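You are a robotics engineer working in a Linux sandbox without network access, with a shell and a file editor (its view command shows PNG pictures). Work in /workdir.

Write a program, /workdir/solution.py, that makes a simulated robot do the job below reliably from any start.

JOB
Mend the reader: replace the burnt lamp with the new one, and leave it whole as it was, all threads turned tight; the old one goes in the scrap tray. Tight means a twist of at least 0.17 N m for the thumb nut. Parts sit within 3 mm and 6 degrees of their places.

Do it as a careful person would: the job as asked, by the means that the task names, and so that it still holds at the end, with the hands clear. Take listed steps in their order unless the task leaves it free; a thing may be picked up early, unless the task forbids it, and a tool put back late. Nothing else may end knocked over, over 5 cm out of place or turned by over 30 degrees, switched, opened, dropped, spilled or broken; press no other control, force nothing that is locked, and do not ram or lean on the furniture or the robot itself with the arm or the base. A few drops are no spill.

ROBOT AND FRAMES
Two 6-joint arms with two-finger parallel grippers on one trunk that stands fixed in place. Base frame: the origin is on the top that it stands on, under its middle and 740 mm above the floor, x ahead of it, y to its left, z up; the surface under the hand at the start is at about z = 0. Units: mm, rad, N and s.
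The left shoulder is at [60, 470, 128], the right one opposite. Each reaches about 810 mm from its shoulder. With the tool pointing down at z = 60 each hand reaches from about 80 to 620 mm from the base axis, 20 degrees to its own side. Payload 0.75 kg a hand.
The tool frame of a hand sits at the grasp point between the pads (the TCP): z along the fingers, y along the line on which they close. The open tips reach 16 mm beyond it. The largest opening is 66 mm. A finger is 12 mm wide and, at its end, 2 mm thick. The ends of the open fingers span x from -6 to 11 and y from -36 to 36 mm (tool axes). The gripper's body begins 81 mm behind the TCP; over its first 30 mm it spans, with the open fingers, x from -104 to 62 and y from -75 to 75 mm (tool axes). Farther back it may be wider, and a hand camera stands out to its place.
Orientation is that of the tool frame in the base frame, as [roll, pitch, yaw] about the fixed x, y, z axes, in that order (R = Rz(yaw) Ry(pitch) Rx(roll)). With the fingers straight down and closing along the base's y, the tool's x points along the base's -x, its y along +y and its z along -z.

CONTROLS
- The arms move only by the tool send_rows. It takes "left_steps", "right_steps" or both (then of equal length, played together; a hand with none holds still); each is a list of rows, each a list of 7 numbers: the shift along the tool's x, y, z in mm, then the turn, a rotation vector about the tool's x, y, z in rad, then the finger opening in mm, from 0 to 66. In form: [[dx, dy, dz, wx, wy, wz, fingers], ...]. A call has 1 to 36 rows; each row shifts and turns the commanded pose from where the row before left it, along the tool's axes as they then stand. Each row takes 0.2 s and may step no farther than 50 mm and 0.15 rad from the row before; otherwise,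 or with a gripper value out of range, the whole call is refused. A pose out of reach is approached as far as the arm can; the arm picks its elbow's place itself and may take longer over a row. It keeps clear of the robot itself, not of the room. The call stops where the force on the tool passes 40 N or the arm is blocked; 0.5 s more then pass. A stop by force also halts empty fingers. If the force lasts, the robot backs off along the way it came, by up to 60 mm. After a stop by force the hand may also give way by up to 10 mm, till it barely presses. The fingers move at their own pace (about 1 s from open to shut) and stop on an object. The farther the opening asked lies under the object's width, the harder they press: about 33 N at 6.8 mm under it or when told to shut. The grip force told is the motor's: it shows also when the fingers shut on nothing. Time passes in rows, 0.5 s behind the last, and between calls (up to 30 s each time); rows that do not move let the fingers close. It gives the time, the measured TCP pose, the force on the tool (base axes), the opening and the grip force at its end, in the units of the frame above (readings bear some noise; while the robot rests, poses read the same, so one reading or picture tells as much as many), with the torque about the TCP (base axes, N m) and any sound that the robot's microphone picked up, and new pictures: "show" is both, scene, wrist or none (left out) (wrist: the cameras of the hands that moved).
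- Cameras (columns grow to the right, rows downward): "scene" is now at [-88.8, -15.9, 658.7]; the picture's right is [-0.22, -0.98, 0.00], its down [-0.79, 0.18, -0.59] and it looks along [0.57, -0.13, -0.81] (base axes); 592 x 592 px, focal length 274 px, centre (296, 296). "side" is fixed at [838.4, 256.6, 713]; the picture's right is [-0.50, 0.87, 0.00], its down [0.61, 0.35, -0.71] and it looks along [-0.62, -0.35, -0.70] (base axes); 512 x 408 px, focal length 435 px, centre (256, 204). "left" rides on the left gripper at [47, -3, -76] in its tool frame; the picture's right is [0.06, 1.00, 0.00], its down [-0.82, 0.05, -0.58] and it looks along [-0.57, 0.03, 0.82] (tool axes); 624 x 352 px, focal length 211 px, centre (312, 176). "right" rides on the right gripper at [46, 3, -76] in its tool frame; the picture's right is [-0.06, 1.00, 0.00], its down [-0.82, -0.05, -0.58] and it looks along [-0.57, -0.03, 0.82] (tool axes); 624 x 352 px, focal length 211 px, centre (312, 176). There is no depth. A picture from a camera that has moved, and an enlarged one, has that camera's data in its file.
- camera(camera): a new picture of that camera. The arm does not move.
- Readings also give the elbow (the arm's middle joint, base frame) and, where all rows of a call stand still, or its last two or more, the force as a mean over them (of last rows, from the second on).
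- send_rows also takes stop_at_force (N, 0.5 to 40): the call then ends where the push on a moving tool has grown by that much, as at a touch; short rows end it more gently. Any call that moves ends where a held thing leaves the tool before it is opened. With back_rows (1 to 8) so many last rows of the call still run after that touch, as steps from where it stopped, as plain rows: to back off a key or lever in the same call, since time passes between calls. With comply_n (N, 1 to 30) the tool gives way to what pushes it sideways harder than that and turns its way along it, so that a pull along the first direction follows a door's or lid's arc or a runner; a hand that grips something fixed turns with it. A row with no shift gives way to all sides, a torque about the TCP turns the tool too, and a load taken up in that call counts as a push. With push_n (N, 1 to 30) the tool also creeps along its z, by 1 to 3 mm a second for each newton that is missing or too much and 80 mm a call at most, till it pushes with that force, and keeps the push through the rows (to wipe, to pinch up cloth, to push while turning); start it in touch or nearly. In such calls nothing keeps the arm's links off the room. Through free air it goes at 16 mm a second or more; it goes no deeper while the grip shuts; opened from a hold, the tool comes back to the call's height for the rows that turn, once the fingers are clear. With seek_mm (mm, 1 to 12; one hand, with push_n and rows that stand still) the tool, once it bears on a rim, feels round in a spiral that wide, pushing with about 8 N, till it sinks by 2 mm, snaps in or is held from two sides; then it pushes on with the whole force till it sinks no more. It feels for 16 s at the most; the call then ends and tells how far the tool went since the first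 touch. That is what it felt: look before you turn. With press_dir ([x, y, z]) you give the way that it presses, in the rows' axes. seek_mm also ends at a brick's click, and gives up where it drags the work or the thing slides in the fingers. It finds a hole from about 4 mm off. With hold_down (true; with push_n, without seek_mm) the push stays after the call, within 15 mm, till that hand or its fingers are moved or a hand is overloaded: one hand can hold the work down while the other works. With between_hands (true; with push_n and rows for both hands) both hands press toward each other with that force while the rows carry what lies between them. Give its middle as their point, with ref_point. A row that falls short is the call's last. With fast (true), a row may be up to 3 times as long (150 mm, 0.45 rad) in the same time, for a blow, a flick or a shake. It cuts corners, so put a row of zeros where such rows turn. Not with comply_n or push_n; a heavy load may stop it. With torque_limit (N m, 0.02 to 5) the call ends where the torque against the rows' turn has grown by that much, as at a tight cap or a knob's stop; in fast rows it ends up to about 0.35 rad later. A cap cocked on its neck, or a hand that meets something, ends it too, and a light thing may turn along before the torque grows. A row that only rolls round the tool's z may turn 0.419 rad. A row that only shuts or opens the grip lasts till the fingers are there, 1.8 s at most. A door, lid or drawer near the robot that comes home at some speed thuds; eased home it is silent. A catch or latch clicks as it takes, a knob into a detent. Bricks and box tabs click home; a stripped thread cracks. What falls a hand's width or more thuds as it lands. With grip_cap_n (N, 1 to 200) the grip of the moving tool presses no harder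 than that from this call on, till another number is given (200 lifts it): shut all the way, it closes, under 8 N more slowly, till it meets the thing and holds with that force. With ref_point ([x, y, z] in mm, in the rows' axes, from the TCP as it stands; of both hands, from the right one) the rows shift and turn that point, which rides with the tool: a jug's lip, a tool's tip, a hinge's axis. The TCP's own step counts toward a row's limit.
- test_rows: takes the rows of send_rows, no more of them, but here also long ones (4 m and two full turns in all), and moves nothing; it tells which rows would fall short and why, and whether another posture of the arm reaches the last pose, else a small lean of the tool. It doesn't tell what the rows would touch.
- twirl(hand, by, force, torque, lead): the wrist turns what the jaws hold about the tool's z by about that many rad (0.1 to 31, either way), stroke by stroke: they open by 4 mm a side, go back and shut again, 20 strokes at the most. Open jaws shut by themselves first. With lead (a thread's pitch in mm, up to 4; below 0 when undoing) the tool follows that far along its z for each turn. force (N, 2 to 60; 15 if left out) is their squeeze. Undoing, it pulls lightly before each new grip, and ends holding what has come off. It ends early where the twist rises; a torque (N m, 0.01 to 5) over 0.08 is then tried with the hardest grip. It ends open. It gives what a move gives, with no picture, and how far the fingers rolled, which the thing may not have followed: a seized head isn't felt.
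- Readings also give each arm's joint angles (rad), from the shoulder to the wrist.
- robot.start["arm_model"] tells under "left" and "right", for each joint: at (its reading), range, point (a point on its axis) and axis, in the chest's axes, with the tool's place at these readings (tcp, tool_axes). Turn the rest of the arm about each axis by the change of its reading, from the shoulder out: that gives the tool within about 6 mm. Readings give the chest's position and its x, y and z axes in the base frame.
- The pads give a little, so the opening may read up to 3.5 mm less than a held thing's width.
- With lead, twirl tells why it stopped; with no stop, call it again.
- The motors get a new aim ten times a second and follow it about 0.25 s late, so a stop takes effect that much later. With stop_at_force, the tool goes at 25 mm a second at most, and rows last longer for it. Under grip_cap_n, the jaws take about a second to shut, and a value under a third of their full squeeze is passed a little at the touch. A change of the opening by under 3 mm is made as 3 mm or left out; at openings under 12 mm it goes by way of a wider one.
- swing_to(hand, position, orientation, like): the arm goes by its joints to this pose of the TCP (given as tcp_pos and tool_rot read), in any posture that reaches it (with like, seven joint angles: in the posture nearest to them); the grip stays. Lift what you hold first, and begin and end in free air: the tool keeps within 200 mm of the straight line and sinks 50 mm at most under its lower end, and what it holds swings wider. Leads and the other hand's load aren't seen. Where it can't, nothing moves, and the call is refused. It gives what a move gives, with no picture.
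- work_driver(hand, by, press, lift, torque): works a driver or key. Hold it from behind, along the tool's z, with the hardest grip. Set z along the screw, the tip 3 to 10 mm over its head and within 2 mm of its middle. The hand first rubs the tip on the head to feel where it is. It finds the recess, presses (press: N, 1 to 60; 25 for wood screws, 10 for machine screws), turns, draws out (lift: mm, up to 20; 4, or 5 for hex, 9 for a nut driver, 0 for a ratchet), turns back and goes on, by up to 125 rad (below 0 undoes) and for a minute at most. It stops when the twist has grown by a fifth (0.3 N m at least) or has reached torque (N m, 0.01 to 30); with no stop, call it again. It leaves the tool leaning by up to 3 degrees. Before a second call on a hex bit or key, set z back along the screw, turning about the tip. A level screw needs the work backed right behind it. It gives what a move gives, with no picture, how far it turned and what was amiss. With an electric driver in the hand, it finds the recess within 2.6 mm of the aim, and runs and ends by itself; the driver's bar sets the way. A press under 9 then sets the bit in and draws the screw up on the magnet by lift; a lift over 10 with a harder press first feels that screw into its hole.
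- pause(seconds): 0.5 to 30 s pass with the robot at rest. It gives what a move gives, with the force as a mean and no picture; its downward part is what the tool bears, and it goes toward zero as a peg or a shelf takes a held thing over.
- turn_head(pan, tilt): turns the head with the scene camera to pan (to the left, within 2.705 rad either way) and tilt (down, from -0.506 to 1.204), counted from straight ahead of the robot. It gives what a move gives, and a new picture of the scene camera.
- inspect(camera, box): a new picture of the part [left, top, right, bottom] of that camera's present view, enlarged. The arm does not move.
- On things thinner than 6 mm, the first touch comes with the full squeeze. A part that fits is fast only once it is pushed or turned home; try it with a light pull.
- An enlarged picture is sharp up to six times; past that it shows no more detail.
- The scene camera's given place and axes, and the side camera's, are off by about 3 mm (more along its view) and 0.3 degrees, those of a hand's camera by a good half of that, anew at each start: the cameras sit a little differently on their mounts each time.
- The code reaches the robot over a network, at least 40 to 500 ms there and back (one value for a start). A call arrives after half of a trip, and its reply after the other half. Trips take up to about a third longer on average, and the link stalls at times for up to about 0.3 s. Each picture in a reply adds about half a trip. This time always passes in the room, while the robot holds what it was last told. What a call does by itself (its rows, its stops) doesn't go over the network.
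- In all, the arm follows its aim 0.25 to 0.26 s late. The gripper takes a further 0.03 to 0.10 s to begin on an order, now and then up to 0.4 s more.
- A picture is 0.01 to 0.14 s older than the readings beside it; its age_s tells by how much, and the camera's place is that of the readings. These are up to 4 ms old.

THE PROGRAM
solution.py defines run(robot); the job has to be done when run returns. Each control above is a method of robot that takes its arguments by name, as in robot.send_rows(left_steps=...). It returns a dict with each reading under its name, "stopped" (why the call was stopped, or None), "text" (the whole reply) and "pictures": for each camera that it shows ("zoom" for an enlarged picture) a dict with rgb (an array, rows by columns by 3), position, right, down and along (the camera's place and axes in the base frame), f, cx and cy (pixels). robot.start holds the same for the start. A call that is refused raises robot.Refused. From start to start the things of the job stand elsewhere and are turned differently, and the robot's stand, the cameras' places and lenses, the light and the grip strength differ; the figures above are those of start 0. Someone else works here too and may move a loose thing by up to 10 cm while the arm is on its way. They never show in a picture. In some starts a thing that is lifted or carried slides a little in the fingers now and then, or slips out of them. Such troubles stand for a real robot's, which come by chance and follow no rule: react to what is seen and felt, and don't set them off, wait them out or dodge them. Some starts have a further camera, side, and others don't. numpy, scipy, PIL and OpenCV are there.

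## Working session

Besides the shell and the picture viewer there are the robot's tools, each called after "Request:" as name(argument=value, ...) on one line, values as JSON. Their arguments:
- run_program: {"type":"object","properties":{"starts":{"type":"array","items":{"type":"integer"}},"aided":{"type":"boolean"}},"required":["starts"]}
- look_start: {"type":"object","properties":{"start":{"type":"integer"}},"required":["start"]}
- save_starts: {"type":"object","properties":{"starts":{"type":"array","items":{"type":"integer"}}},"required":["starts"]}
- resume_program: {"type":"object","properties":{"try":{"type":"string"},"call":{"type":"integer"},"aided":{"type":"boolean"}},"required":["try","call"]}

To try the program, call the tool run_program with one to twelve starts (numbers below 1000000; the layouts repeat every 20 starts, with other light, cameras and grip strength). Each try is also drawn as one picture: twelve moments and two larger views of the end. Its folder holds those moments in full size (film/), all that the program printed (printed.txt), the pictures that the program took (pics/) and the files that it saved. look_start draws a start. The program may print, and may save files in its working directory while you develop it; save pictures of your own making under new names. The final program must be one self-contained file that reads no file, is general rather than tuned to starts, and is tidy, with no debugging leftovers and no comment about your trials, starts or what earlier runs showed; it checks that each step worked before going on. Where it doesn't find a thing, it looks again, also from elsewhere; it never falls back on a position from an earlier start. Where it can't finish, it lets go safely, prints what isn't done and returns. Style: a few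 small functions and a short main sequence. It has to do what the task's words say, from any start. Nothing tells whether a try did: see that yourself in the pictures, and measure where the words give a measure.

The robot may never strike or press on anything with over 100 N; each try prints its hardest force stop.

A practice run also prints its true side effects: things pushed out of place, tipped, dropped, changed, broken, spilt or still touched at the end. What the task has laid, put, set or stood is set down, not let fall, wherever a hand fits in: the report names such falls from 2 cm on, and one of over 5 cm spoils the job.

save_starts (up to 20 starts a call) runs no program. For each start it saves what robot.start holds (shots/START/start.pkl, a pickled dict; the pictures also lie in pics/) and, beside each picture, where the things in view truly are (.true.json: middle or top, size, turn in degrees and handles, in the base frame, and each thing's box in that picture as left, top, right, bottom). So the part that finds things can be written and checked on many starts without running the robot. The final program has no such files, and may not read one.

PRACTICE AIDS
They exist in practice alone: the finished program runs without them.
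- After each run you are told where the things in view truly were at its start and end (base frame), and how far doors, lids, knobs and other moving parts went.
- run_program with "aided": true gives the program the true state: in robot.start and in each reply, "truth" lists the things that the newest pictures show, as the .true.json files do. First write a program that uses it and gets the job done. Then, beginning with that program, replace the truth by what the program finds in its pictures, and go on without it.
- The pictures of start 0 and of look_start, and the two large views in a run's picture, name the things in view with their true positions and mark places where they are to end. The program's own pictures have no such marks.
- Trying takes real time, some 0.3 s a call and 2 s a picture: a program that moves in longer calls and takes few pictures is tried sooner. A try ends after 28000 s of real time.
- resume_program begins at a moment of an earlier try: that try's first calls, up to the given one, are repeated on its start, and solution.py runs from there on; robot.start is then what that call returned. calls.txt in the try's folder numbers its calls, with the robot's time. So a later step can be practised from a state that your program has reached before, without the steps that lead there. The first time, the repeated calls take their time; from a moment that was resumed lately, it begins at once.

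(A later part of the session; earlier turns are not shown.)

View /tmp/m0.png

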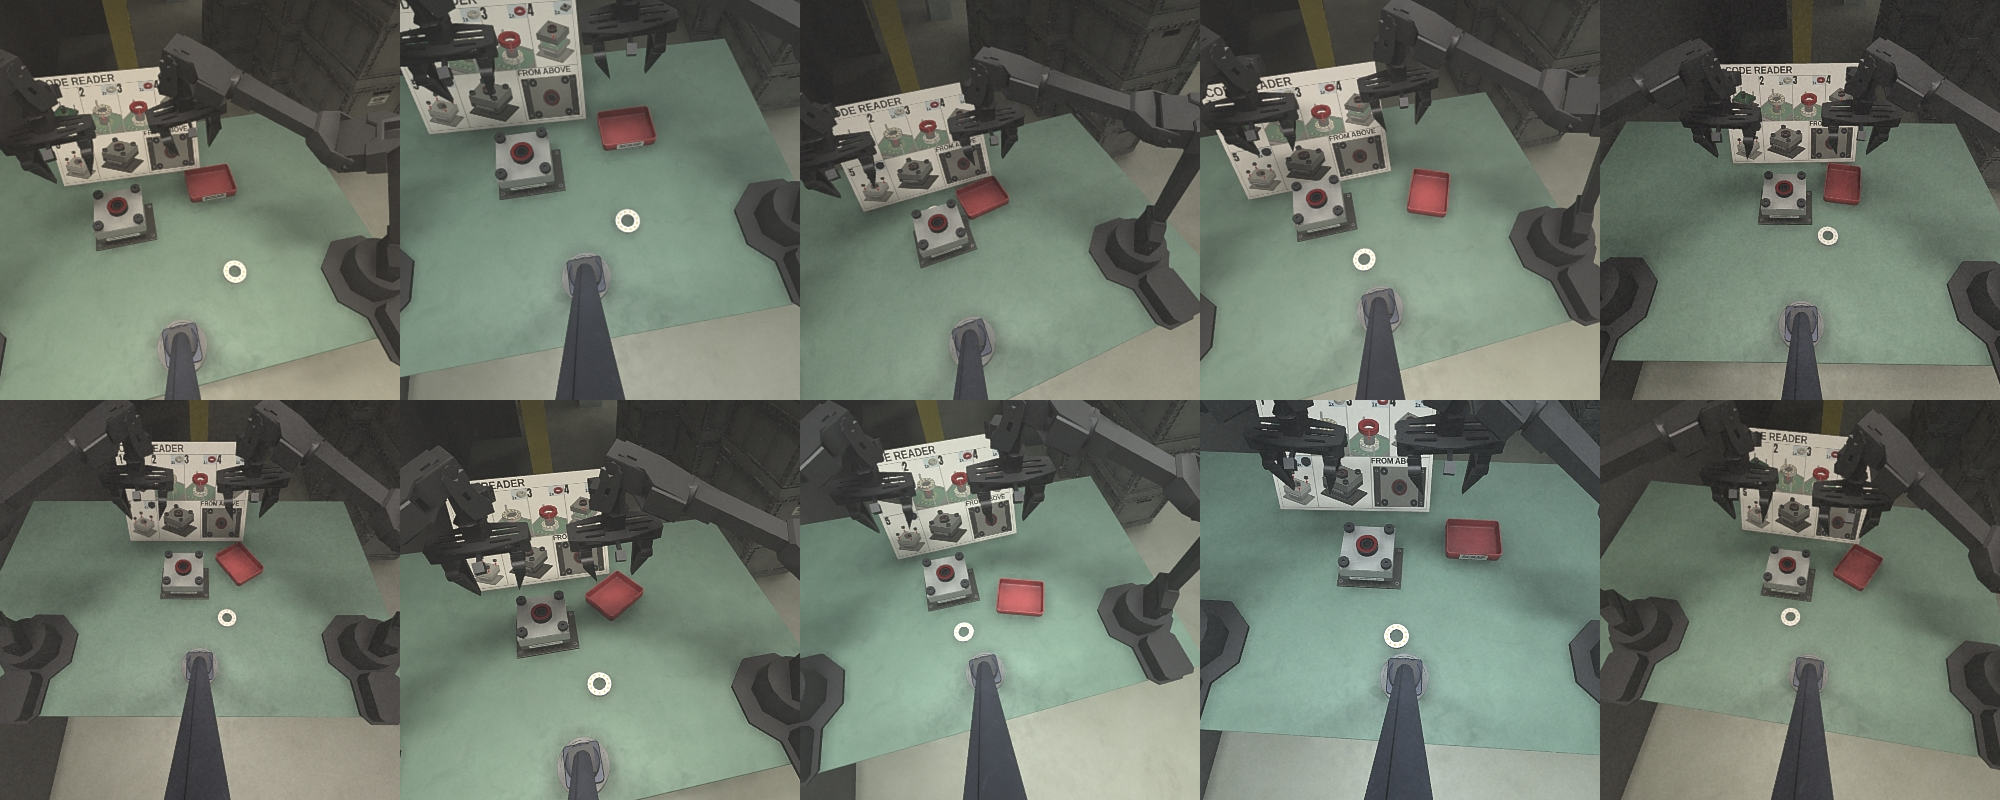

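View /tmp/m1.png

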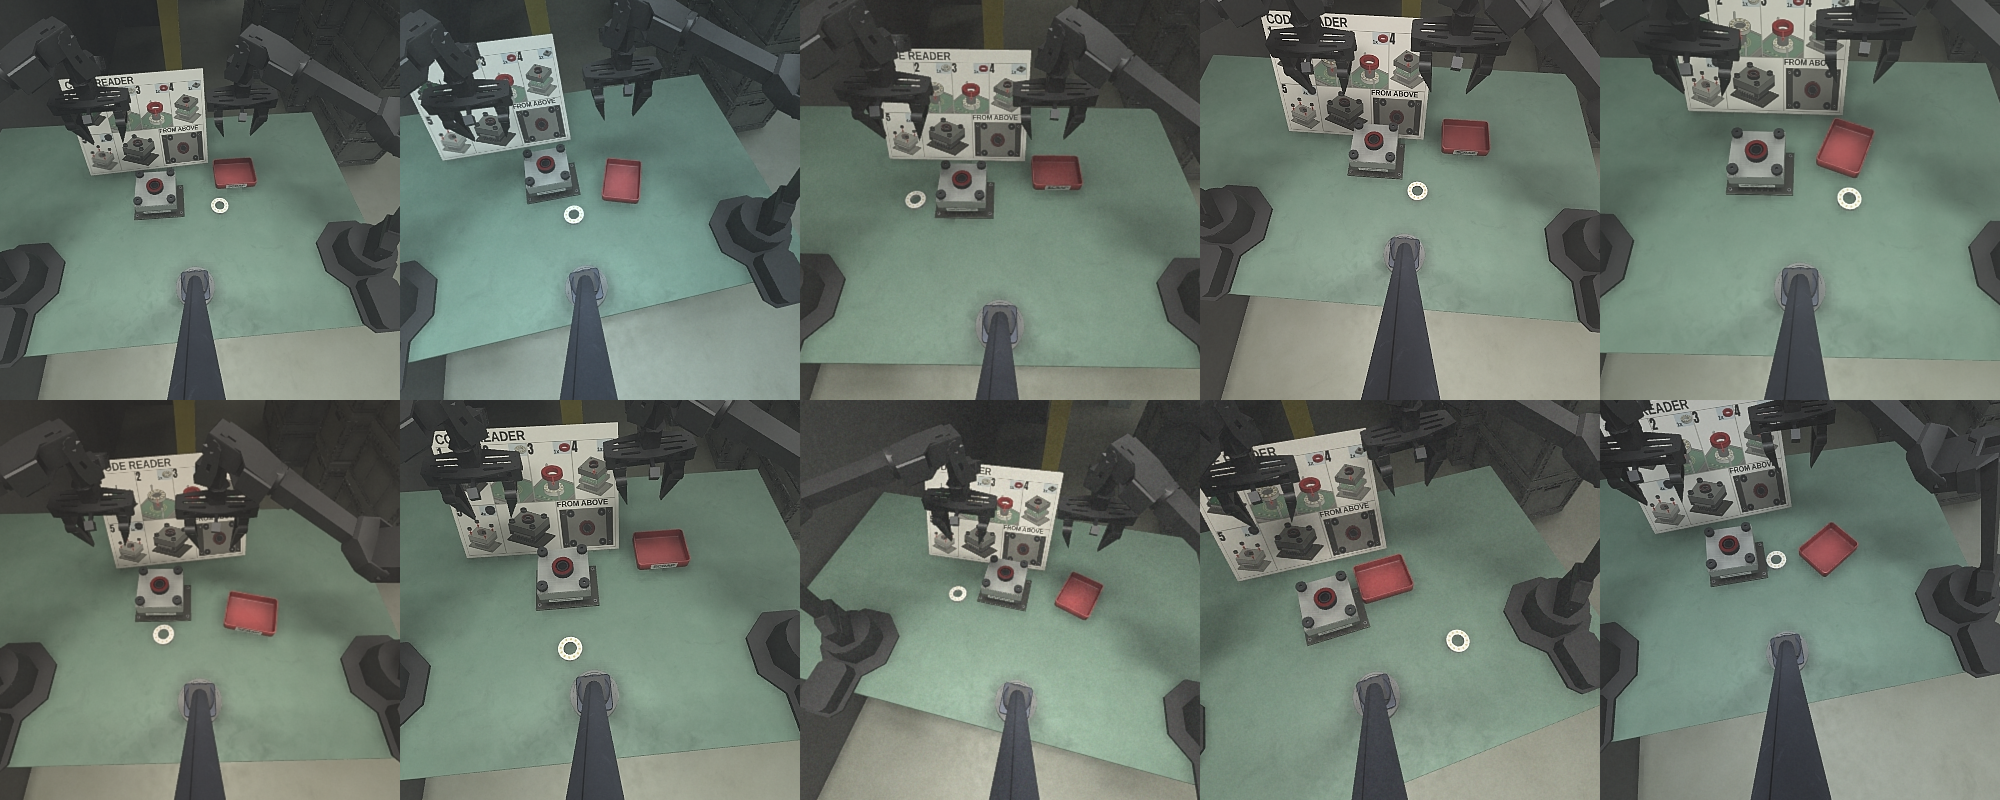

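```bash
cd /workdir; python3 -c "
import json,pickle,glob
for i in range(20):
    d={}
    for f in glob.glob(f'shots/{i}/pics/*.true.json'):
        for t in json.load(open(f))['things']:
            d[t['name']]=t
    s=pickle.load(open(f'shots/{i}/start.pkl','rb'))
    print(i, ' | '.join(f\"{n} {[int(v) for v in d[n]['centre'][:2]]} {int(d[n]['yaw'])}\" for n in ['reader cover','new lamp','scrap tray','leaflet']), [n for n in d if n not in ['reader cover','new lamp','scrap tray','leaflet','thumb nut','scrap']], s['chest position'], s['arm_model']['left']['point'][0], s['arm_model']['right']['point'][0])
"
```

```text
0 reader cover [330, 100] -90 | new lamp [137, -154] 14 | scrap tray [420, -160] -90 | leaflet [599, 60] -92 [] [-0.1, 0.0, 128.1] [60.0, 470.0, -48.0] [60.0, -470.0, -48.0]
1 reader cover [280, 100] -90 | new lamp [115, -112] -85 | scrap tray [370, -160] -90 | leaflet [532, 145] -92 [] [0.0, 0.1, 128.0] [60.0, 470.0, -48.0] [60.0, -470.0, -48.0]
2 reader cover [280, 0] -90 | new lamp [373, 7] 53 | scrap tray [378, -149] 98 | leaflet [559, 0] -90 [] [0.0, -0.1, 128.0] [60.0, 470.0, -48.0] [60.0, -470.0, -48.0]
3 reader cover [280, 100] -90 | new lamp [130, 16] -138 | scrap tray [280, -198] 157 | leaflet [483, 101] -89 [] [0.4, 0.0, 128.0] [60.0, 470.0, -48.0] [60.0, -470.0, -48.0]
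4 reader cover [330, 50] -90 | new lamp [231, -73] 88 | scrap tray [413, -128] 172 | leaflet [608, 32] -88 [] [0.1, -0.0, 128.1] [60.0, 470.0, -48.0] [60.0, -470.0, -48.0]
5 reader cover [280, 50] -90 | new lamp [152, -84] 115 | scrap tray [352, -135] 33 | leaflet [559, 50] -90 [] [0.0, -0.0, 127.9] [60.0, 470.0, -48.0] [60.0, -470.0, -48.0]
6 reader cover [330, 50] -90 | new lamp [164, -62] 50 | scrap tray [416, -154] 124 | leaflet [609, 50] -90 [] [0.0, -0.0, 128.1] [60.0, 470.0, -48.0] [60.0, -470.0, -48.0]
7 reader cover [280, 50] -90 | new lamp [128, 37] 54 | scrap tray [194, -151] 71 | leaflet [539, 2] -88 [] [0.0, -0.1, 127.9] [60.0, 470.0, -48.0] [60.0, -470.0, -48.0]
8 reader cover [280, 100] -90 | new lamp [97, 23] 145 | scrap tray [370, -160] -90 | leaflet [556, 167] -88 [] [0.0, 0.0, 128.0] [60.0, 470.0, -48.0] [60.0, -470.0, -48.0]
9 reader cover [280, 100] -90 | new lamp [159, 74] 49 | scrap tray [362, -115] -27 | leaflet [565, 93] -91 [] [-0.1, 0.0, 127.9] [60.0, 470.0, -48.0] [60.0, -470.0, -48.0]
10 reader cover [280, 100] -90 | new lamp [247, -95] -48 | scrap tray [370, -160] -90 | leaflet [515, 141] -86 [] [0.1, -0.0, 128.0] [60.0, 470.0, -48.0] [60.0, -470.0, -48.0]
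11 reader cover [330, 50] -90 | new lamp [205, 0] 173 | scrap tray [285, -161] -19 | leaflet [583, 177] -90 [] [0.2, 0.2, 128.1] [60.0, 470.0, -48.0] [60.0, -470.0, -48.0]
12 reader cover [330, 100] -90 | new lamp [324, 239] 145 | scrap tray [420, -160] -90 | leaflet [571, 137] -91 [] [0.0, 0.1, 128.0] [60.0, 470.0, -48.0] [60.0, -470.0, -48.0]
13 reader cover [280, 100] -90 | new lamp [183, -25] 129 | scrap tray [370, -160] -90 | leaflet [457, 175] -90 [] [-0.2, 0.2, 127.8] [60.0, 470.0, -48.0] [60.0, -470.0, -48.0]
14 reader cover [280, 100] -90 | new lamp [211, -111] -21 | scrap tray [351, -108] -21 | leaflet [564, 101] -91 [] [-0.2, -0.1, 128.0] [60.0, 470.0, -48.0] [60.0, -470.0, -48.0]
15 reader cover [280, 100] -90 | new lamp [177, 96] -94 | scrap tray [233, -148] -103 | leaflet [528, 60] -84 [] [0.0, 0.1, 128.0] [60.0, 470.0, -48.0] [60.0, -470.0, -48.0]
16 reader cover [280, 50] -90 | new lamp [112, 48] 112 | scrap tray [370, -210] -90 | leaflet [490, 110] -91 [] [0.2, 0.1, 128.0] [60.0, 470.0, -48.0] [60.0, -470.0, -48.0]
17 reader cover [330, 100] -90 | new lamp [280, 246] -154 | scrap tray [360, -135] -19 | leaflet [529, 199] -87 [] [0.2, 0.0, 127.9] [60.0, 470.0, -48.0] [60.0, -470.0, -48.0]
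18 reader cover [230, 50] -90 | new lamp [65, -222] -19 | scrap tray [289, -100] 90 | leaflet [498, 64] -93 [] [-0.1, -0.2, 128.0] [60.0, 470.0, -48.0] [60.0, -470.0, -48.0]
19 reader cover [280, 100] -90 | new lamp [268, -10] -78 | scrap tray [273, -162] 123 | leaflet [533, 130] -86 [] [0.1, 0.1, 127.9] [60.0, 470.0, -48.0] [60.0, -470.0, -48.0]
```

```bash
cd /workdir; cat > solution.py <<'EOF'
import numpy as np
def run(robot):
    r = robot.send_rows(left_steps=[[10,30,-5,0,0,0,66]]*7, right_steps=[[10,-30,-5,0,0,0,66]]*7, show="both")
    print(r['text'])
    r = robot.turn_head(pan=0.1, tilt=0.7)
    print(r['text'])
    p = r['pictures']['scene']
    def proj(X):
        d = np.array(X)-p['position']
        return p['cx']+p['f']*d@p['right']/(d@p['along']), p['cy']+p['f']*d@p['down']/(d@p['along'])
    c = np.array([proj([x,y,z]) for x,z in ((500,0),(700,265)) for y in (-160,280)])
    l,t = c.min(0); rr,b = c.max(0)
    print(l,t,rr,b)
    robot.inspect(camera='scene', box=[int(l),int(t),int(rr),int(b)])
    for i in range(3):
        for j in range(2):
            x0 = l+(rr-l)*i*0.3; y0 = t+(b-t)*j*0.45
            r=robot.inspect(camera='scene', box=[int(x0),int(y0),int(x0+(rr-l)*0.4),int(y0+(b-t)*0.55)])
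    print(r['text'], {k:(v if k!='rgb' else v.shape) for k,v in r['pictures']['zoom'].items()})
    u,v = proj([330,100,70])
    robot.inspect(camera='scene', box=[int(u-50),int(v-50),int(u+50),int(v+50)])
    u,v = proj([137,-154,6])
    robot.inspect(camera='scene', box=[int(u-25),int(v-25),int(u+25),int(v+25)])
    robot.inspect(camera='side', box=[260,200,380,320])
    print(dir(robot))
EOF
```

```text
(no output)
```

Request:
run_program(starts=[0], aided=true)

```text
start 0: the program ran to its end; ended at 7 s after 12 calls; force stops 0; side effects: none; picture: runs/002_start0/film.png
truly, at the start (base frame, mm): new lamp middle [137.0, -154.0, 6.0], turned 14.0 degrees; reader cover middle [330.0, 100.0, 81.0], turned -90.0 degrees; thumb nut middle [283.0, 147.0, 95.0], turned -90.0 degrees; thumb nut middle [377.0, 147.0, 95.0], turned -90.0 degrees; thumb nut middle [283.0, 53.0, 95.0], turned -90.0 degrees; thumb nut middle [377.0, 53.0, 95.0], turned -90.0 degrees; scrap top [420.0, -160.0, 4.0], turned -90.0 degrees; scrap tray middle [420.0, -160.0, 15.0], turned -90.0 degrees; leaflet middle [599.0, 60.0, 133.0], turned -92.0 degrees
truly, at the end (base frame, mm): new lamp middle [137.0, -154.0, 6.0], turned 14.0 degrees; reader cover middle [330.0, 100.0, 81.0], turned -90.0 degrees; thumb nut middle [283.0, 147.0, 95.0], turned -90.0 degrees; thumb nut middle [377.0, 147.0, 95.0], turned -90.0 degrees; thumb nut middle [283.0, 53.0, 95.0], turned -90.0 degrees; thumb nut middle [377.0, 53.0, 95.0], turned -90.0 degrees; scrap top [420.0, -160.0, 4.0], turned -90.0 degrees; scrap tray middle [420.0, -160.0, 15.0], turned -90.0 degrees
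t: 2.0
left_tcp_pos: [251.0, 364.0, 295.2]
left_tool_rot: [3.14, -0.007, 3.14]
left_force: [3.6, -2.9, 3.2]
left_ft_torque: [0.0, -0.11, 0.17]
left_grip_width: 66.0
left_gripper_force: 0.1
left_joint angles: [0.504, -0.433, 0.0, 1.77, 0.002, 1.813, 0.503]
left_elbow: [-3.1, 505.0, 425.0]
right_tcp_pos: [268.9, -303.5, 293.2]
right_tool_rot: [-3.138, -0.012, -3.133]
right_force: [3.6, 4.3, 3.6]
right_ft_torque: [0.03, -0.09, -0.12]
right_grip_width: 66.0
right_gripper_force: 0.1
right_joint angles: [0.668, -0.276, 0.0, 1.646, 0.005, 1.784, 0.661]
right_elbow: [41.0, -485.1, 432.9]
left joints allow a turn about the tool's z of: [3.491, -2.443]
right joints allow a turn about the tool's z of: [2.269, -3.665]
chest position: [-0.1, 0.0, 128.1]
chest axes: [[1.0, 0.0, 0.0], [0.0, 1.0, 0.0], [0.0, 0.0, 1.0]]
head pan, tilt: [-0.22, 0.944]
t: 3.8
left_tcp_pos: [250.5, 364.4, 294.8]
left_tool_rot: [3.14, -0.009, 3.138]
left_force: [2.5, -3.0, 2.7]
left_ft_torque: [0.04, -0.11, 0.11]
left_grip_width: 66.0
left_gripper_force: 0.0
left_joint angles: [0.504, -0.435, 0.0, 1.773, 0.003, 1.813, 0.501]
left_elbow: [-3.1, 505.0, 425.0]
right_tcp_pos: [268.3, -304.1, 292.8]
right_tool_rot: [-3.136, -0.014, -3.133]
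right_force: [4.4, 4.6, 3.1]
right_ft_torque: [0.05, -0.04, -0.06]
right_grip_width: 66.0
right_gripper_force: 0.0
right_joint angles: [0.668, -0.278, 0.0, 1.648, 0.005, 1.785, 0.661]
right_elbow: [41.0, -485.1, 432.9]
chest position: [-0.1, 0.0, 128.1]
chest axes: [[1.0, 0.0, 0.0], [0.0, 1.0, 0.0], [0.0, 0.0, 1.0]]
head pan, tilt: [0.099, 0.702]
230.77967919974606 233.5422451444914 375.30765194425413 346.4665363241394
9.55 times; it has an f, cx and cy of its own {'position': array([-75.6,   8.4, 678. ]), 'right': array([ 0.099 , -0.9951,  0.    ]), 'down': array([-0.6422, -0.0639, -0.7639]), 'along': array([ 0.7601,  0.0757, -0.6453]), 'f': 2614.5, 'cx': -181.4, 'cy': 114.6, 'age_s': 0.035, 'rgb': (592, 592, 3)}
['Refused', '__class__', '__delattr__', '__dict__', '__dir__', '__doc__', '__eq__', '__firstlineno__', '__format__', '__ge__', '__getattr__', '__getattribute__', '__getstate__', '__gt__', '__hash__', '__init__', '__init_subclass__', '__le__', '__lt__', '__module__', '__ne__', '__new__', '__reduce__', '__reduce_ex__', '__repr__', '__setattr__', '__sizeof__', '__static_attributes__', '__str__', '__subclasshook__', '__weakref__', '_answer', '_n', 'start']
```

```bash
cd /workdir; ls -R runs/002_start0; cat runs/002_start0/calls.txt
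```

```text
runs/002_start0:
calls.txt
film
film.png
pics
printed.txt
solution.py

runs/002_start0/film:
00_0s.png
01_0s.png
02_2s.png
03_2s.png
04_2s.png
05_2s.png
06_4s.png
07_4s.png
08_4s.png
09_4s.png
10_7s.png
11_7s.png

runs/002_start0/pics:
000_left.json
000_left.png
000_right.json
000_right.png
000_scene.json
000_scene.png
000_side.json
000_side.png
001_left.json
001_left.png
001_right.json
001_right.png
001_scene.json
001_scene.png
002_scene.json
002_scene.png
003_zoom.json
003_zoom.png
004_zoom.json
004_zoom.png
005_zoom.json
005_zoom.png
006_zoom.json
006_zoom.png
007_zoom.json
007_zoom.png
008_zoom.json
008_zoom.png
009_zoom.json
009_zoom.png
010_zoom.json
010_zoom.png
011_zoom.json
011_zoom.png
012_zoom.json
012_zoom.png
1 2.0 s send_rows
2 3.8 s turn_head
3 4.1 s inspect
4 4.4 s inspect
5 4.8 s inspect
6 5.1 s inspect
7 5.4 s inspect
8 5.7 s inspect
9 6.0 s inspect
10 6.3 s inspect
11 6.6 s inspect
12 7.0 s inspect
```

```bash
cd /workdir; cat > mont.py <<'EOF'
import sys
from PIL import Image, ImageDraw
def mont(files,out,cols=3,scale=1.0):
    ims=[Image.open(f).convert('RGB') for f in files]
    ims=[i.resize((int(i.width*scale),int(i.height*scale)),Image.LANCZOS) for i in ims]
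    w=max(i.width for i in ims);h=max(i.height for i in ims)
    rows=(len(ims)+cols-1)//cols
    W=Image.new('RGB',(cols*w,rows*h))
    for k,i in enumerate(ims):
        ImageDraw.Draw(i).text((2,2),'/'.join(files[k].split('/')[-3:]).replace('pics/',''),fill=(255,255,0))
        W.paste(i,((k%cols)*w,(k//cols)*h))
    W.save(out)
if __name__=='__main__':
    mont(sys.argv[4:],sys.argv[1],int(sys.argv[2]),float(sys.argv[3]))
EOF
P=runs/002_start0/pics; python3 mont.py /tmp/a.png 3 1 $P/004_zoom.png $P/006_zoom.png $P/008_zoom.png $P/005_zoom.png $P/007_zoom.png $P/009_zoom.png;  python3 mont.py /tmp/b.png 3 1 $P/010_zoom.png $P/011_zoom.png $P/012_zoom.png
```

```text
(no output)
```

View /tmp/a.png

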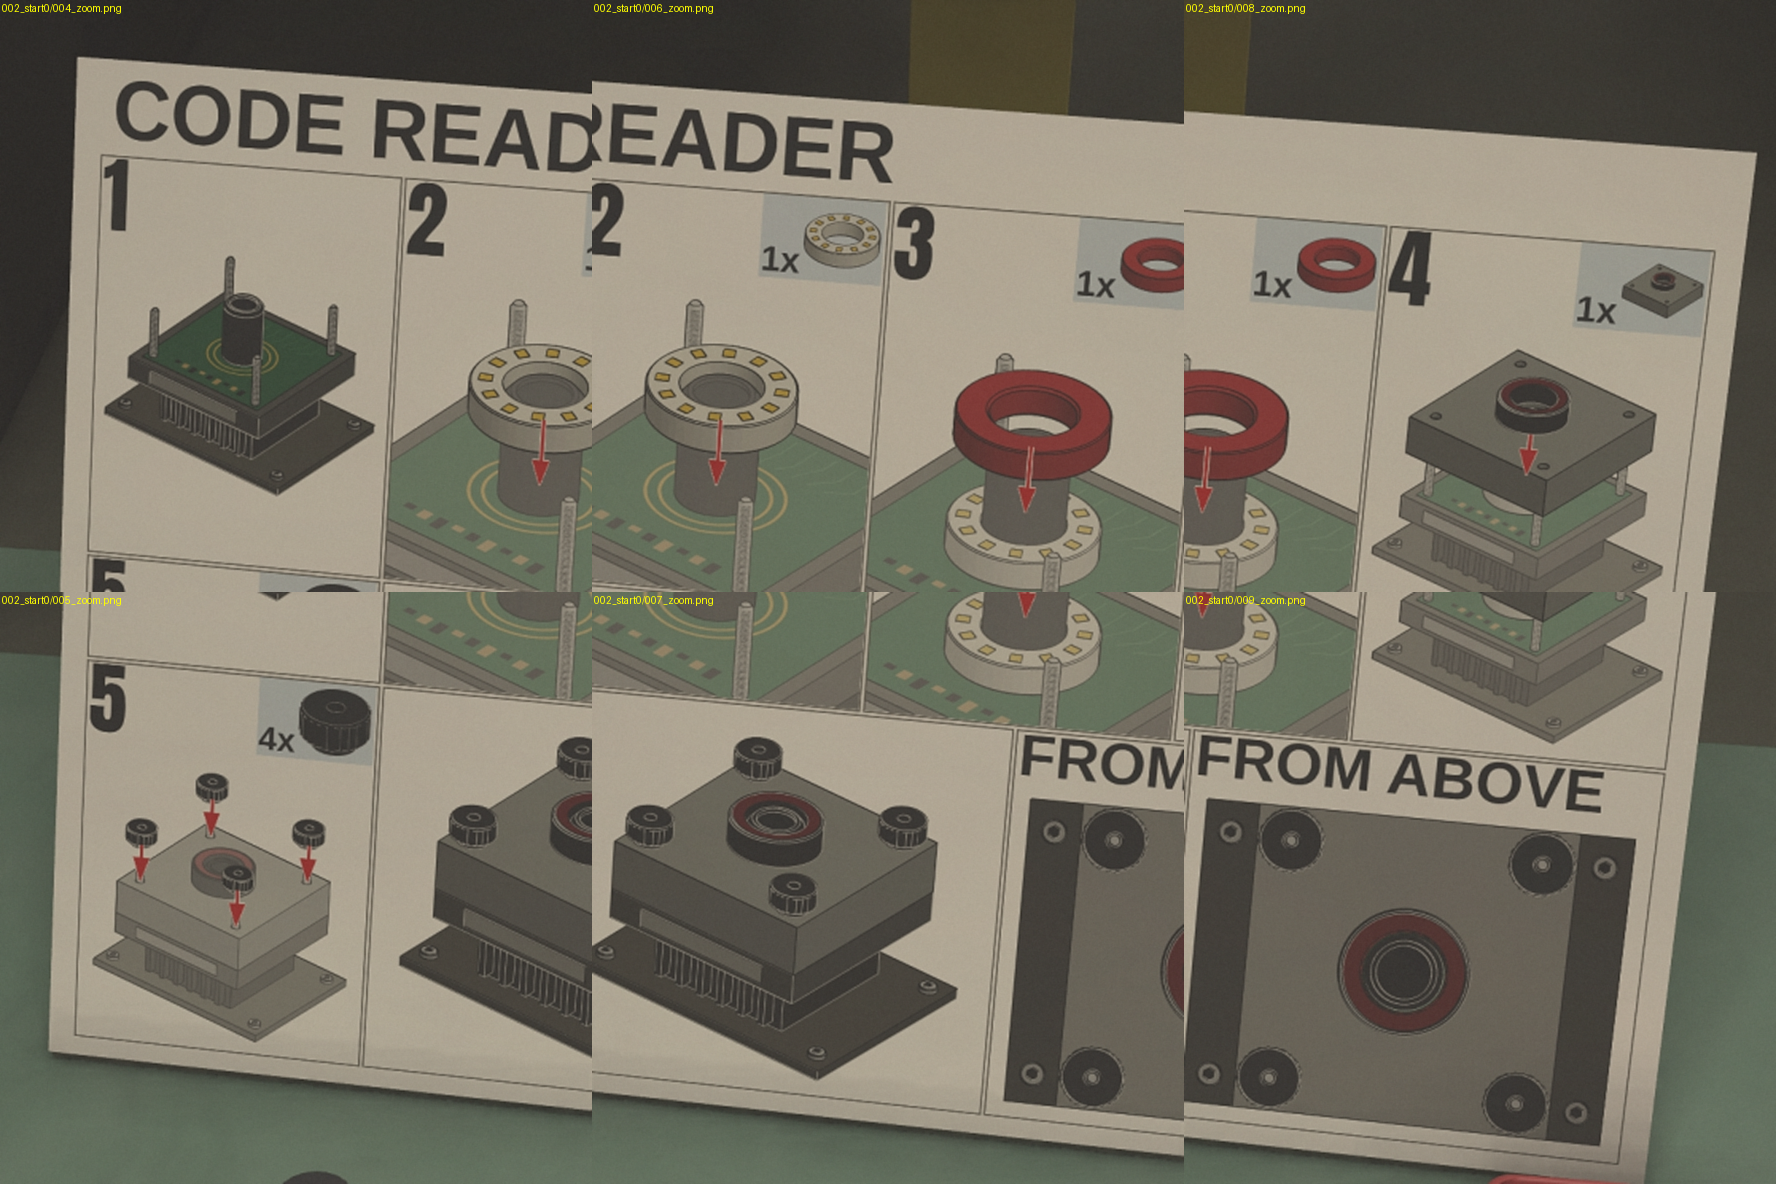

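View /tmp/b.png

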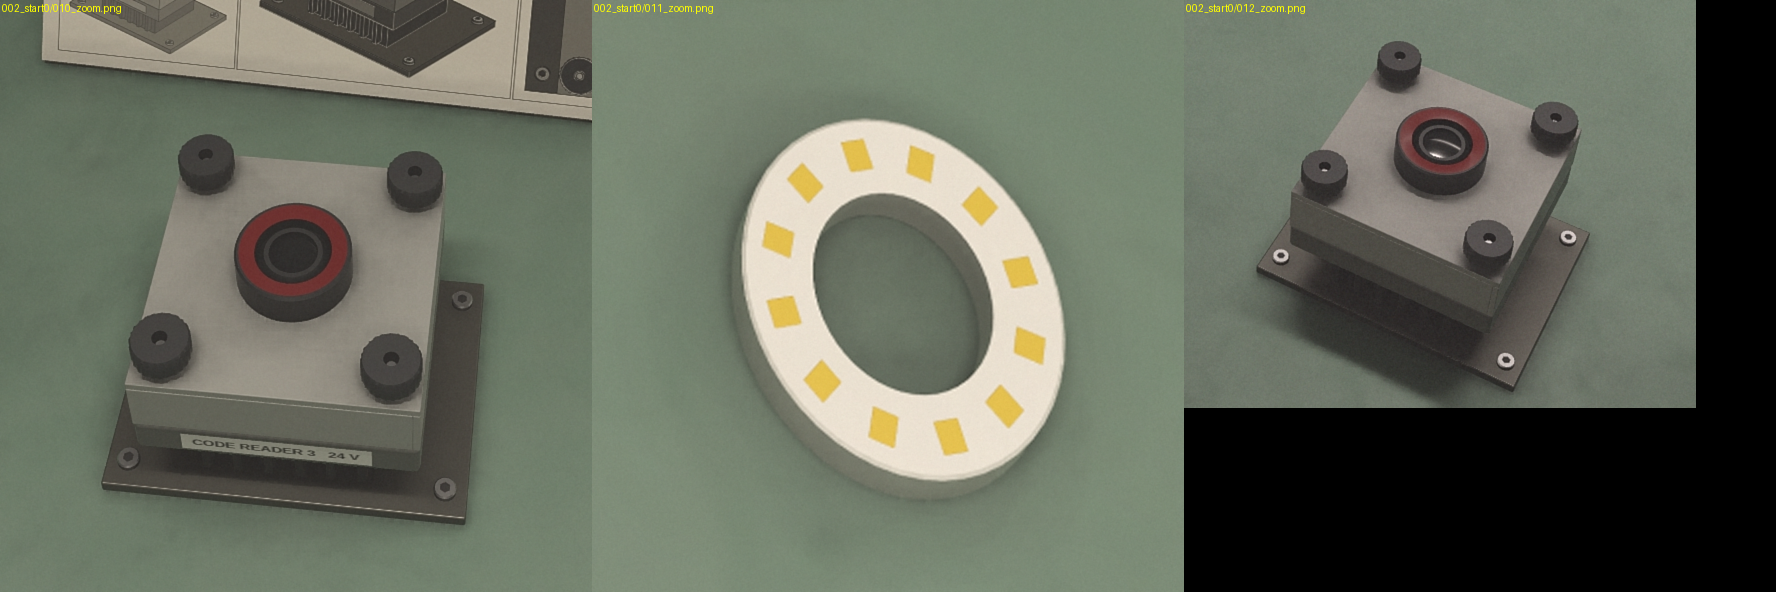

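```bash
cd /workdir; mkdir -p dev; cat > dev/lib0.py <<'EOF'
import numpy as np, pickle, time
from scipy.spatial.transform import Rotation as Rot
np.set_printoptions(precision=2, suppress=True, linewidth=200)
DOWN = np.diag([-1.0, 1.0, -1.0])
def down(yaw): return Rot.from_euler('z', yaw).as_matrix() @ DOWN
def pose(r, h):
    return np.array(r[h+'_tcp_pos'], float), Rot.from_euler('xyz', r[h+'_tool_rot']).as_matrix()
def rows_between(p0, R0, p1, R1, grip, step=30, turn=0.14):
    w = Rot.from_matrix(R0.T @ R1).as_rotvec()
    n = max(1, int(np.ceil(max(np.linalg.norm(p1-p0)/step, np.linalg.norm(w)/turn))))
    rows = []; R = R0
    for i in range(n):
        rows.append([*(R.T @ (p1-p0)/n), *(w/n), grip]); R = R @ Rot.from_rotvec(w/n).as_matrix()
    return [[float(v) for v in r] for r in rows]
LOG = []
def show(tag, r, h):
    p, R = pose(r, h)
    print(tag, 't', r['t'], p, np.degrees(Rot.from_matrix(R @ DOWN.T).as_rotvec()), 'F', r[h+'_force'], 'T', r[h+'_ft_torque'], 'w', r[h+'_grip_width'], r[h+'_gripper_force'], r['stopped'])
EOF
cat > dev/e1.py <<'EOF'
def run(robot):
    h='left'
    r = robot.start
    show('start', r, h)
    t0=time.time()
    for i in range(3):
        r = robot.send_rows(left_steps=[[0,0,0,0,0,0,66]]*2); show('zero', r, h)
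    for d in ([1,0,0],)*6+([-1,0,0],)*6+([0,1,0],)*5+([0,-1,0],)*5+([0,0,1],)*5+([0,0,-1],)*5:
        r = robot.send_rows(left_steps=[[*d,0,0,0,66]]); show(str(d), r, h)
    for d in ([0,0,30],[0,0,-30],[30,0,0],[-30,0,0]):
        r = robot.send_rows(left_steps=[[*d,0,0,0,66]]); show(str(d), r, h)
        r = robot.pause(seconds=0.5); show('pause', r, h)
        r = robot.pause(seconds=2); show('pause', r, h)
    print(r['text'])
    print(time.time()-t0)
    r = robot.send_rows(right_steps=[[10,-30,-5,0,0,0,66]]*7)
    for z,g in ((200,66),(160,66),(160,30),(160,0)):
        p,R = pose(r,h)
        r = robot.send_rows(left_steps=rows_between(p,R,np.array([330,100,z]),DOWN,g)+[[0,0,0,0,0,0,g]]*5, show='both'); show('go', r, h)
    print(time.time()-t0)
    print(r['truth'])
    r=robot.inspect(camera='left', box=[200,0,420,176]);print(r['text'], r['pictures']['zoom']['rgb'].shape)
    r=robot.inspect(camera='left', box=[200,0,420,110]);print(r['text'], r['pictures']['zoom']['rgb'].shape)
    r=robot.inspect(camera='left', box=[250,0,350,176]);print(r['text'], r['pictures']['zoom']['rgb'].shape)
    print(time.time()-t0)
EOF
cat dev/lib0.py dev/e1.py > solution.py
```

```text
(no output)
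```

Request:
run_program(starts=[0], aided=true)

```text
start 0: the program ran to its end; ended at 64 s after 55 calls; force stops 0; side effects: none; picture: runs/003_start0/film.png
truly, at the start (base frame, mm): new lamp middle [137.0, -154.0, 6.0], turned 14.0 degrees; reader cover middle [330.0, 100.0, 81.0], turned -90.0 degrees; thumb nut middle [283.0, 147.0, 95.0], turned -90.0 degrees; thumb nut middle [377.0, 147.0, 95.0], turned -90.0 degrees; thumb nut middle [283.0, 53.0, 95.0], turned -90.0 degrees; thumb nut middle [377.0, 53.0, 95.0], turned -90.0 degrees; scrap top [420.0, -160.0, 4.0], turned -90.0 degrees; scrap tray middle [420.0, -160.0, 15.0], turned -90.0 degrees; leaflet middle [599.0, 60.0, 133.0], turned -92.0 degrees
truly, at the end (base frame, mm): new lamp middle [137.0, -154.0, 6.0], turned 14.0 degrees; diffuser ring middle [330.0, 100.0, 76.0], turned -90.0 degrees; reader cover middle [330.0, 100.0, 81.0], turned -90.0 degrees; thumb nut middle [283.0, 147.0, 95.0], turned -90.0 degrees; thumb nut middle [377.0, 147.0, 95.0], turned -90.0 degrees; thumb nut middle [283.0, 53.0, 95.0], turned -90.0 degrees; thumb nut middle [377.0, 53.0, 95.0], turned -90.0 degrees; scrap top [420.0, -160.0, 4.0], turned -90.0 degrees; leaflet middle [599.0, 60.0, 133.0], turned -92.0 degrees; scrap tray middle [420.0, -160.0, 15.0], turned -90.0 degrees
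 -2.18]
left_ft_torque: [0.03, 0.0, 0.11]
left_grip_width: 66.0
left_gripper_force: 0.1
left_joint angles: [0.883, 0.183, 0.0, 1.236, 0.002, 1.738, 0.881]
left_elbow: [132.2, 383.0, 412.0]
right_tcp_pos: [338.9, -94.5, 253.1]
right_tool_rot: [-3.128, -0.016, -3.133]
right_force: [0.3, 1.1, -0.3]
right_mean force: [0.49, 0.56, 0.29]
right_ft_torque: [0.0, 0.01, -0.03]
right_grip_width: 66.0
right_gripper_force: 0.1
right_joint angles: [0.93, 0.443, 0.0, 0.86, 0.005, 1.859, 0.922]
right_elbow: [169.0, -324.2, 374.0]
chest position: [-0.1, 0.0, 128.1]
chest axes: [[1.0, 0.0, 0.0], [0.0, 1.0, 0.0], [0.0, 0.0, 1.0]]
head pan, tilt: [-0.22, 0.944]
30.89188265800476
go t 56.7 [331.  101.6 198.9] [ 0.26  0.11 -0.09] F [-4.0, 6.4, -1.6] T [-0.01, 0.1, -0.09] w 66.0 0.0 None
go t 59.0 [331.4  97.7 163.9] [-0.32 -0.4   0.03] F [1.1, -0.5, 3.2] T [0.02, 0.08, -0.1] w 66.0 0.0 None
go t 61.1 [329.9 100.1 156. ] [ 0.21 -0.   -0.03] F [-0.1, 0.3, 1.1] T [-0.05, -0.05, -0.05] w 29.9 0.1 None
go t 63.2 [327.6 100.9 156.1] [ 0.49  0.52 -0.04] F [-2.7, 4.1, -1.9] T [-0.05, -0.12, 0.01] w 0.0 26.1 None
40.51044225692749
[{'name': 'new lamp', 'centre': [137.0, -154.0, 6.0], 'size': [56.0, 56.0, 12.0], 'yaw': 14.0, 'tilt': 0, 'foot_top_z': [0.0, 12.0]}, {'name': 'reader cover', 'centre': [330.0, 100.0, 81.0], 'size': [120.0, 120.0, 46.0], 'yaw': -90.0, 'tilt': 0, 'foot_top_z': [58.0, 104.0]}, {'name': 'thumb nut', 'centre': [283.0, 147.0, 95.0], 'size': [25.0, 25.0, 15.0], 'yaw': -90.0, 'tilt': 0, 'foot_top_z': [88.0, 103.0]}, {'name': 'thumb nut', 'centre': [377.0, 147.0, 95.0], 'size': [25.0, 25.0, 15.0], 'yaw': -90.0, 'tilt': 0, 'foot_top_z': [88.0, 103.0]}, {'name': 'thumb nut', 'centre': [283.0, 53.0, 95.0], 'size': [25.0, 25.0, 15.0], 'yaw': -90.0, 'tilt': 0, 'foot_top_z': [88.0, 103.0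]}, {'name': 'thumb nut', 'centre': [377.0, 53.0, 95.0], 'size': [25.0, 25.0, 15.0], 'yaw': -90.0, 'tilt': 0, 'foot_top_z': [88.0, 103.0]}, {'name': 'scrap', 'top': [420.0, -160.0, 4.0], 'size': [134.0, 104.0], 'yaw': -90.0}, {'name': 'leaflet', 'centre': [599.0, 60.0, 133.0], 'size': [420.0, 193.0, 265.0], 'yaw': -92.0, 'tilt': 0, 'foot_top_z': [0.0, 265.0]}, {'name': 'scrap tray', 'centre': [420.0, -160.0, 15.0], 'size': [140.0, 110.0, 30.0], 'yaw': -90.0, 'tilt': 0, 'foot_top_z': [0.0, 30.0]}]
2.00 times; it has an f, cx and cy of its own (352, 624, 3)
2.84 times; it has an f, cx and cy of its own (352, 624, 3)
2.00 times; it has an f, cx and cy of its own (352, 624, 3)
42.13616418838501
```

```bash
cd /workdir; head -48 runs/003_start0/printed.txt; ls runs/003_start0/pics; P=runs/003_start0/pics; python3 mont.py /tmp/a.png 3 1 $P/*049_left.png $P/050_left.png $P/051_left.png $P/052_left.png $P/053_zoom.png $P/054_zoom.png
```

```text
start t 0.0 [318.5 154.4 255.2] [ 0.78  0.69 -0.21] F [-0.1, -0.9, -0.3] T [-0.04, 0.01, -0.03] w 66.0 0.1 None
zero t 1.1 [318.5 154.2 255.1] [ 0.78  0.57 -0.21] F [2.4, -1.6, 1.2] T [0.13, 0.0, 0.02] w 66.0 0.0 None
zero t 2.2 [318.5 154.2 255.1] [ 0.78  0.57 -0.21] F [1.2, -1.9, 2.0] T [0.13, 0.01, 0.02] w 66.0 0.1 None
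zero t 3.3 [318.5 154.2 255.1] [ 0.78  0.57 -0.21] F [0.8, -1.7, 1.1] T [0.12, -0.01, 0.06] w 66.0 0.1 None
[1, 0, 0] t 4.2 [318.6 154.2 255. ] [ 0.72  0.57 -0.21] F [3.1, -3.4, 3.3] T [0.1, -0.02, -0.01] w 66.0 0.0 None
[1, 0, 0] t 5.1 [318.4 154.  254.5] [ 0.78  0.69 -0.21] F [4.1, -4.4, 3.2] T [0.1, -0.01, -0.02] w 66.0 0.1 None
[1, 0, 0] t 6.0 [318.3 154.  254.5] [ 0.78  0.69 -0.21] F [4.3, -5.4, 2.7] T [0.11, 0.0, -0.02] w 66.0 0.2 None
[1, 0, 0] t 6.9 [318.3 154.  254.4] [ 0.78  0.69 -0.21] F [4.8, -4.5, 2.5] T [0.06, -0.06, -0.08] w 66.0 0.0 None
[1, 0, 0] t 7.9 [317.7 154.6 252.9] [ 1.01  0.8  -0.21] F [5.7, -5.8, 4.5] T [0.12, -0.02, -0.11] w 66.0 0.1 None
[1, 0, 0] t 8.8 [315.8 154.1 251.3] [ 1.12  0.86 -0.21] F [6.3, -6.4, 2.8] T [0.12, 0.03, -0.09] w 66.0 0.1 None
[-1, 0, 0] t 9.7 [315.7 154.2 250.9] [ 1.12  0.86 -0.21] F [1.6, -1.9, 0.3] T [-0.03, -0.06, -0.07] w 66.0 0.1 None
[-1, 0, 0] t 10.7 [315.5 154.4 251. ] [ 1.12  0.97 -0.22] F [0.3, 0.8, -2.4] T [-0.02, -0.1, -0.04] w 66.0 0.0 None
[-1, 0, 0] t 11.6 [315.4 154.4 251.2] [ 1.12  0.97 -0.22] F [-1.8, 0.9, -2.5] T [-0.01, -0.11, 0.04] w 66.0 0.1 None
[-1, 0, 0] t 12.5 [315.3 154.5 251.7] [ 1.12  0.97 -0.22] F [-2.9, 3.1, -4.4] T [-0.01, -0.12, 0.04] w 66.0 0.1 None
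[-1, 0, 0] t 13.4 [315.5 154.1 252. ] [ 1.12  0.97 -0.22] F [-2.8, 2.9, -3.1] T [-0.02, -0.07, 0.08] w 66.0 0.1 None
[-1, 0, 0] t 14.4 [316.3 154.1 253.1] [ 1.01  0.86 -0.21] F [-4.4, 2.7, -4.5] T [0.0, -0.07, 0.15] w 66.0 0.0 None
[0, 1, 0] t 15.3 [316.8 154.4 253.2] [ 1.01  0.8  -0.21] F [-0.7, 1.6, -1.1] T [0.06, -0.03, 0.11] w 66.0 0.0 None
[0, 1, 0] t 16.2 [317.2 154.5 253.3] [ 0.89  0.8  -0.21] F [-0.5, -1.4, 0.5] T [0.07, -0.01, 0.06] w 66.0 0.0 None
[0, 1, 0] t 17.1 [317.7 155.1 253.1] [ 0.78  0.8  -0.33] F [1.2, -2.4, 0.1] T [-0.05, -0.11, 0.08] w 66.0 0.0 None
[0, 1, 0] t 18.1 [318.3 155.7 252.8] [ 0.9   0.8  -0.33] F [5.1, -7.9, 4.0] T [0.06, -0.02, 0.14] w 66.0 0.0 None
[0, 1, 0] t 19.0 [318.6 156.2 252.7] [ 0.9   0.8  -0.33] F [3.8, -6.9, 3.6] T [0.0, -0.09, 0.12] w 66.0 0.2 None
[0, -1, 0] t 19.9 [318.7 156.3 252.7] [ 0.9   0.8  -0.33] F [3.6, -5.4, 3.0] T [0.09, 0.0, 0.1] w 66.0 0.1 None
[0, -1, 0] t 20.8 [318.7 156.4 252.8] [ 0.9   0.8  -0.33] F [-0.6, -0.9, -1.3] T [-0.02, -0.06, -0.02] w 66.0 0.1 None
[0, -1, 0] t 21.8 [318.7 156.4 252.8] [ 0.9   0.8  -0.33] F [-0.3, 0.5, -1.0] T [0.0, -0.08, -0.01] w 66.0 0.1 None
[0, -1, 0] t 22.7 [318.7 156.4 253. ] [ 0.9   0.8  -0.33] F [-2.2, 1.9, -3.0] T [-0.03, -0.07, -0.08] w 66.0 0.1 None
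[0, -1, 0] t 23.6 [318.9 156.4 254.2] [ 0.78  0.8  -0.33] F [-3.7, 5.7, -4.5] T [0.0, -0.06, -0.12] w 66.0 0.2 None
[0, 0, 1] t 24.5 [319.  156.2 254.3] [ 0.84  0.69 -0.27] F [-1.5, 2.1, -1.6] T [0.09, 0.02, -0.05] w 66.0 0.1 None
[0, 0, 1] t 25.4 [319.4 155.4 254.5] [ 0.61  0.63 -0.32] F [-0.1, 1.7, -0.1] T [0.08, 0.0, -0.08] w 66.0 0.1 None
[0, 0, 1] t 26.3 [319.8 154.8 254.2] [ 0.49  0.51 -0.32] F [1.7, -1.4, 1.6] T [0.06, 0.02, -0.1] w 66.0 0.0 None
[0, 0, 1] t 27.2 [320.1 154.5 253.6] [ 0.44  0.4  -0.32] F [2.9, -2.4, 3.2] T [0.09, 0.02, -0.06] w 66.0 0.1 None
[0, 0, 1] t 28.2 [319.8 154.4 252.1] [ 0.49  0.51 -0.32] F [3.3, -2.9, 3.2] T [0.08, 0.05, -0.1] w 66.0 0.0 None
[0, 0, -1] t 29.1 [319.8 154.4 251.9] [ 0.49  0.51 -0.32] F [2.2, -2.1, 2.4] T [0.0, -0.02, -0.08] w 66.0 0.1 None
[0, 0, -1] t 30.0 [319.3 154.9 251.9] [ 0.61  0.63 -0.32] F [-1.5, 2.2, -2.3] T [-0.06, -0.02, -0.1] w 66.0 0.0 None
[0, 0, -1] t 30.9 [319.  155.4 252. ] [ 0.78  0.69 -0.33] F [-1.4, 2.2, -2.3] T [-0.07, -0.05, 0.0] w 66.0 0.0 None
[0, 0, -1] t 31.9 [318.7 155.9 253. ] [ 0.78  0.8  -0.33] F [-3.7, 5.1, -4.0] T [-0.05, -0.08, -0.08] w 66.0 0.1 None
[0, 0, -1] t 32.8 [318.5 155.8 254. ] [ 0.78  0.8  -0.33] F [-4.0, 4.9, -4.8] T [-0.01, -0.06, -0.09] w 66.0 0.0 None
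[0, 0, 30] t 33.7 [319.8 154.6 224.1] [ 0.9   0.91 -0.33] F [6.0, -6.0, 3.0] T [0.01, 0.01, -0.06] w 66.0 0.1 None
pause t 35.0 [319.7 154.7 223.3] [ 1.01  0.86 -0.33] F [6.4, -6.0, 3.1] T [0.09, 0.03, -0.07] w 66.0 0.0 None
pause t 37.7 [319.5 154.7 223.3] [ 1.01  0.86 -0.33] F [5.5, -4.0, 2.4] T [0.09, 0.03, -0.04] w 66.0 0.0 None
[0, 0, -30] t 38.6 [317.8 156.3 252.2] [ 1.01  0.86 -0.33] F [-1.9, 3.8, -3.2] T [0.03, -0.02, -0.04] w 66.0 0.0 None
pause t 39.8 [317.8 156.2 253.5] [ 0.9   0.86 -0.33] F [-3.6, 3.7, -4.2] T [-0.04, -0.06, -0.06] w 66.0 0.0 None
pause t 42.6 [317.9 156.  253.9] [ 0.9   0.8  -0.33] F [-3.0, 3.0, -3.8] T [-0.04, -0.05, -0.03] w 66.0 0.0 None
[30, 0, 0] t 43.5 [291.1 153.1 253.9] [ 1.01  0.8  -0.5 ] F [5.1, -6.5, 2.7] T [0.08, 0.0, -0.13] w 66.0 0.0 None
pause t 44.7 [290.8 153.4 253.5] [ 1.01  0.91 -0.39] F [4.5, -5.9, 3.5] T [0.06, 0.03, -0.12] w 66.0 0.1 None
pause t 47.4 [290.6 153.5 253.6] [ 1.01  0.91 -0.39] F [5.3, -6.3, 2.7] T [0.07, 0.03, -0.1] w 66.0 0.0 None
[-30, 0, 0] t 48.3 [317.1 156.4 257.7] [ 0.61  0.63 -0.04] F [-4.8, 6.4, -4.6] T [-0.05, -0.02, 0.11] w 66.0 0.1 None
pause t 49.5 [317.7 155.3 257.8] [ 0.61  0.63 -0.09] F [-3.7, 3.8, -2.4] T [0.02, 0.01, 0.12] w 66.0 0.1 None
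pause t 52.2 [317.9 155.2 257.8] [ 0.61  0.63 -0.09] F [-3.5, 3.1, -2.0] T [0.03, 0.0, 0.11] w 66.0 0.1 None
000_left.json
000_left.png
000_right.json
000_right.png
000_scene.json
000_scene.png
000_side.json
000_side.png
058_left.json
058_left.png
058_scene.json
058_scene.png
059_left.json
059_left.png
059_scene.json
059_scene.png
060_left.json
060_left.png
060_scene.json
060_scene.png
061_left.json
061_left.png
061_scene.json
061_scene.png
062_zoom.json
062_zoom.png
063_zoom.json
063_zoom.png
064_zoom.json
064_zoom.pngTraceback (most recent call last):
  File "/workdir/mont.py", line 14, in <module>
    mont(sys.argv[4:],sys.argv[1],int(sys.argv[2]),float(sys.argv[3]))
    ~~~~^^^^^^^^^^^^^^^^^^^^^^^^^^^^^^^^^^^^^^^^^^^^^^^^^^^^^^^^^^^^^^
  File "/workdir/mont.py", line 4, in mont
    ims=[Image.open(f).convert('RGB') for f in files]
         ~~~~~~~~~~^^^
    fp = builtins.open(filename, "rb")
FileNotFoundError: [Errno 2] No such file or directory: 'runs/003_start0/pics/*049_left.png'
```

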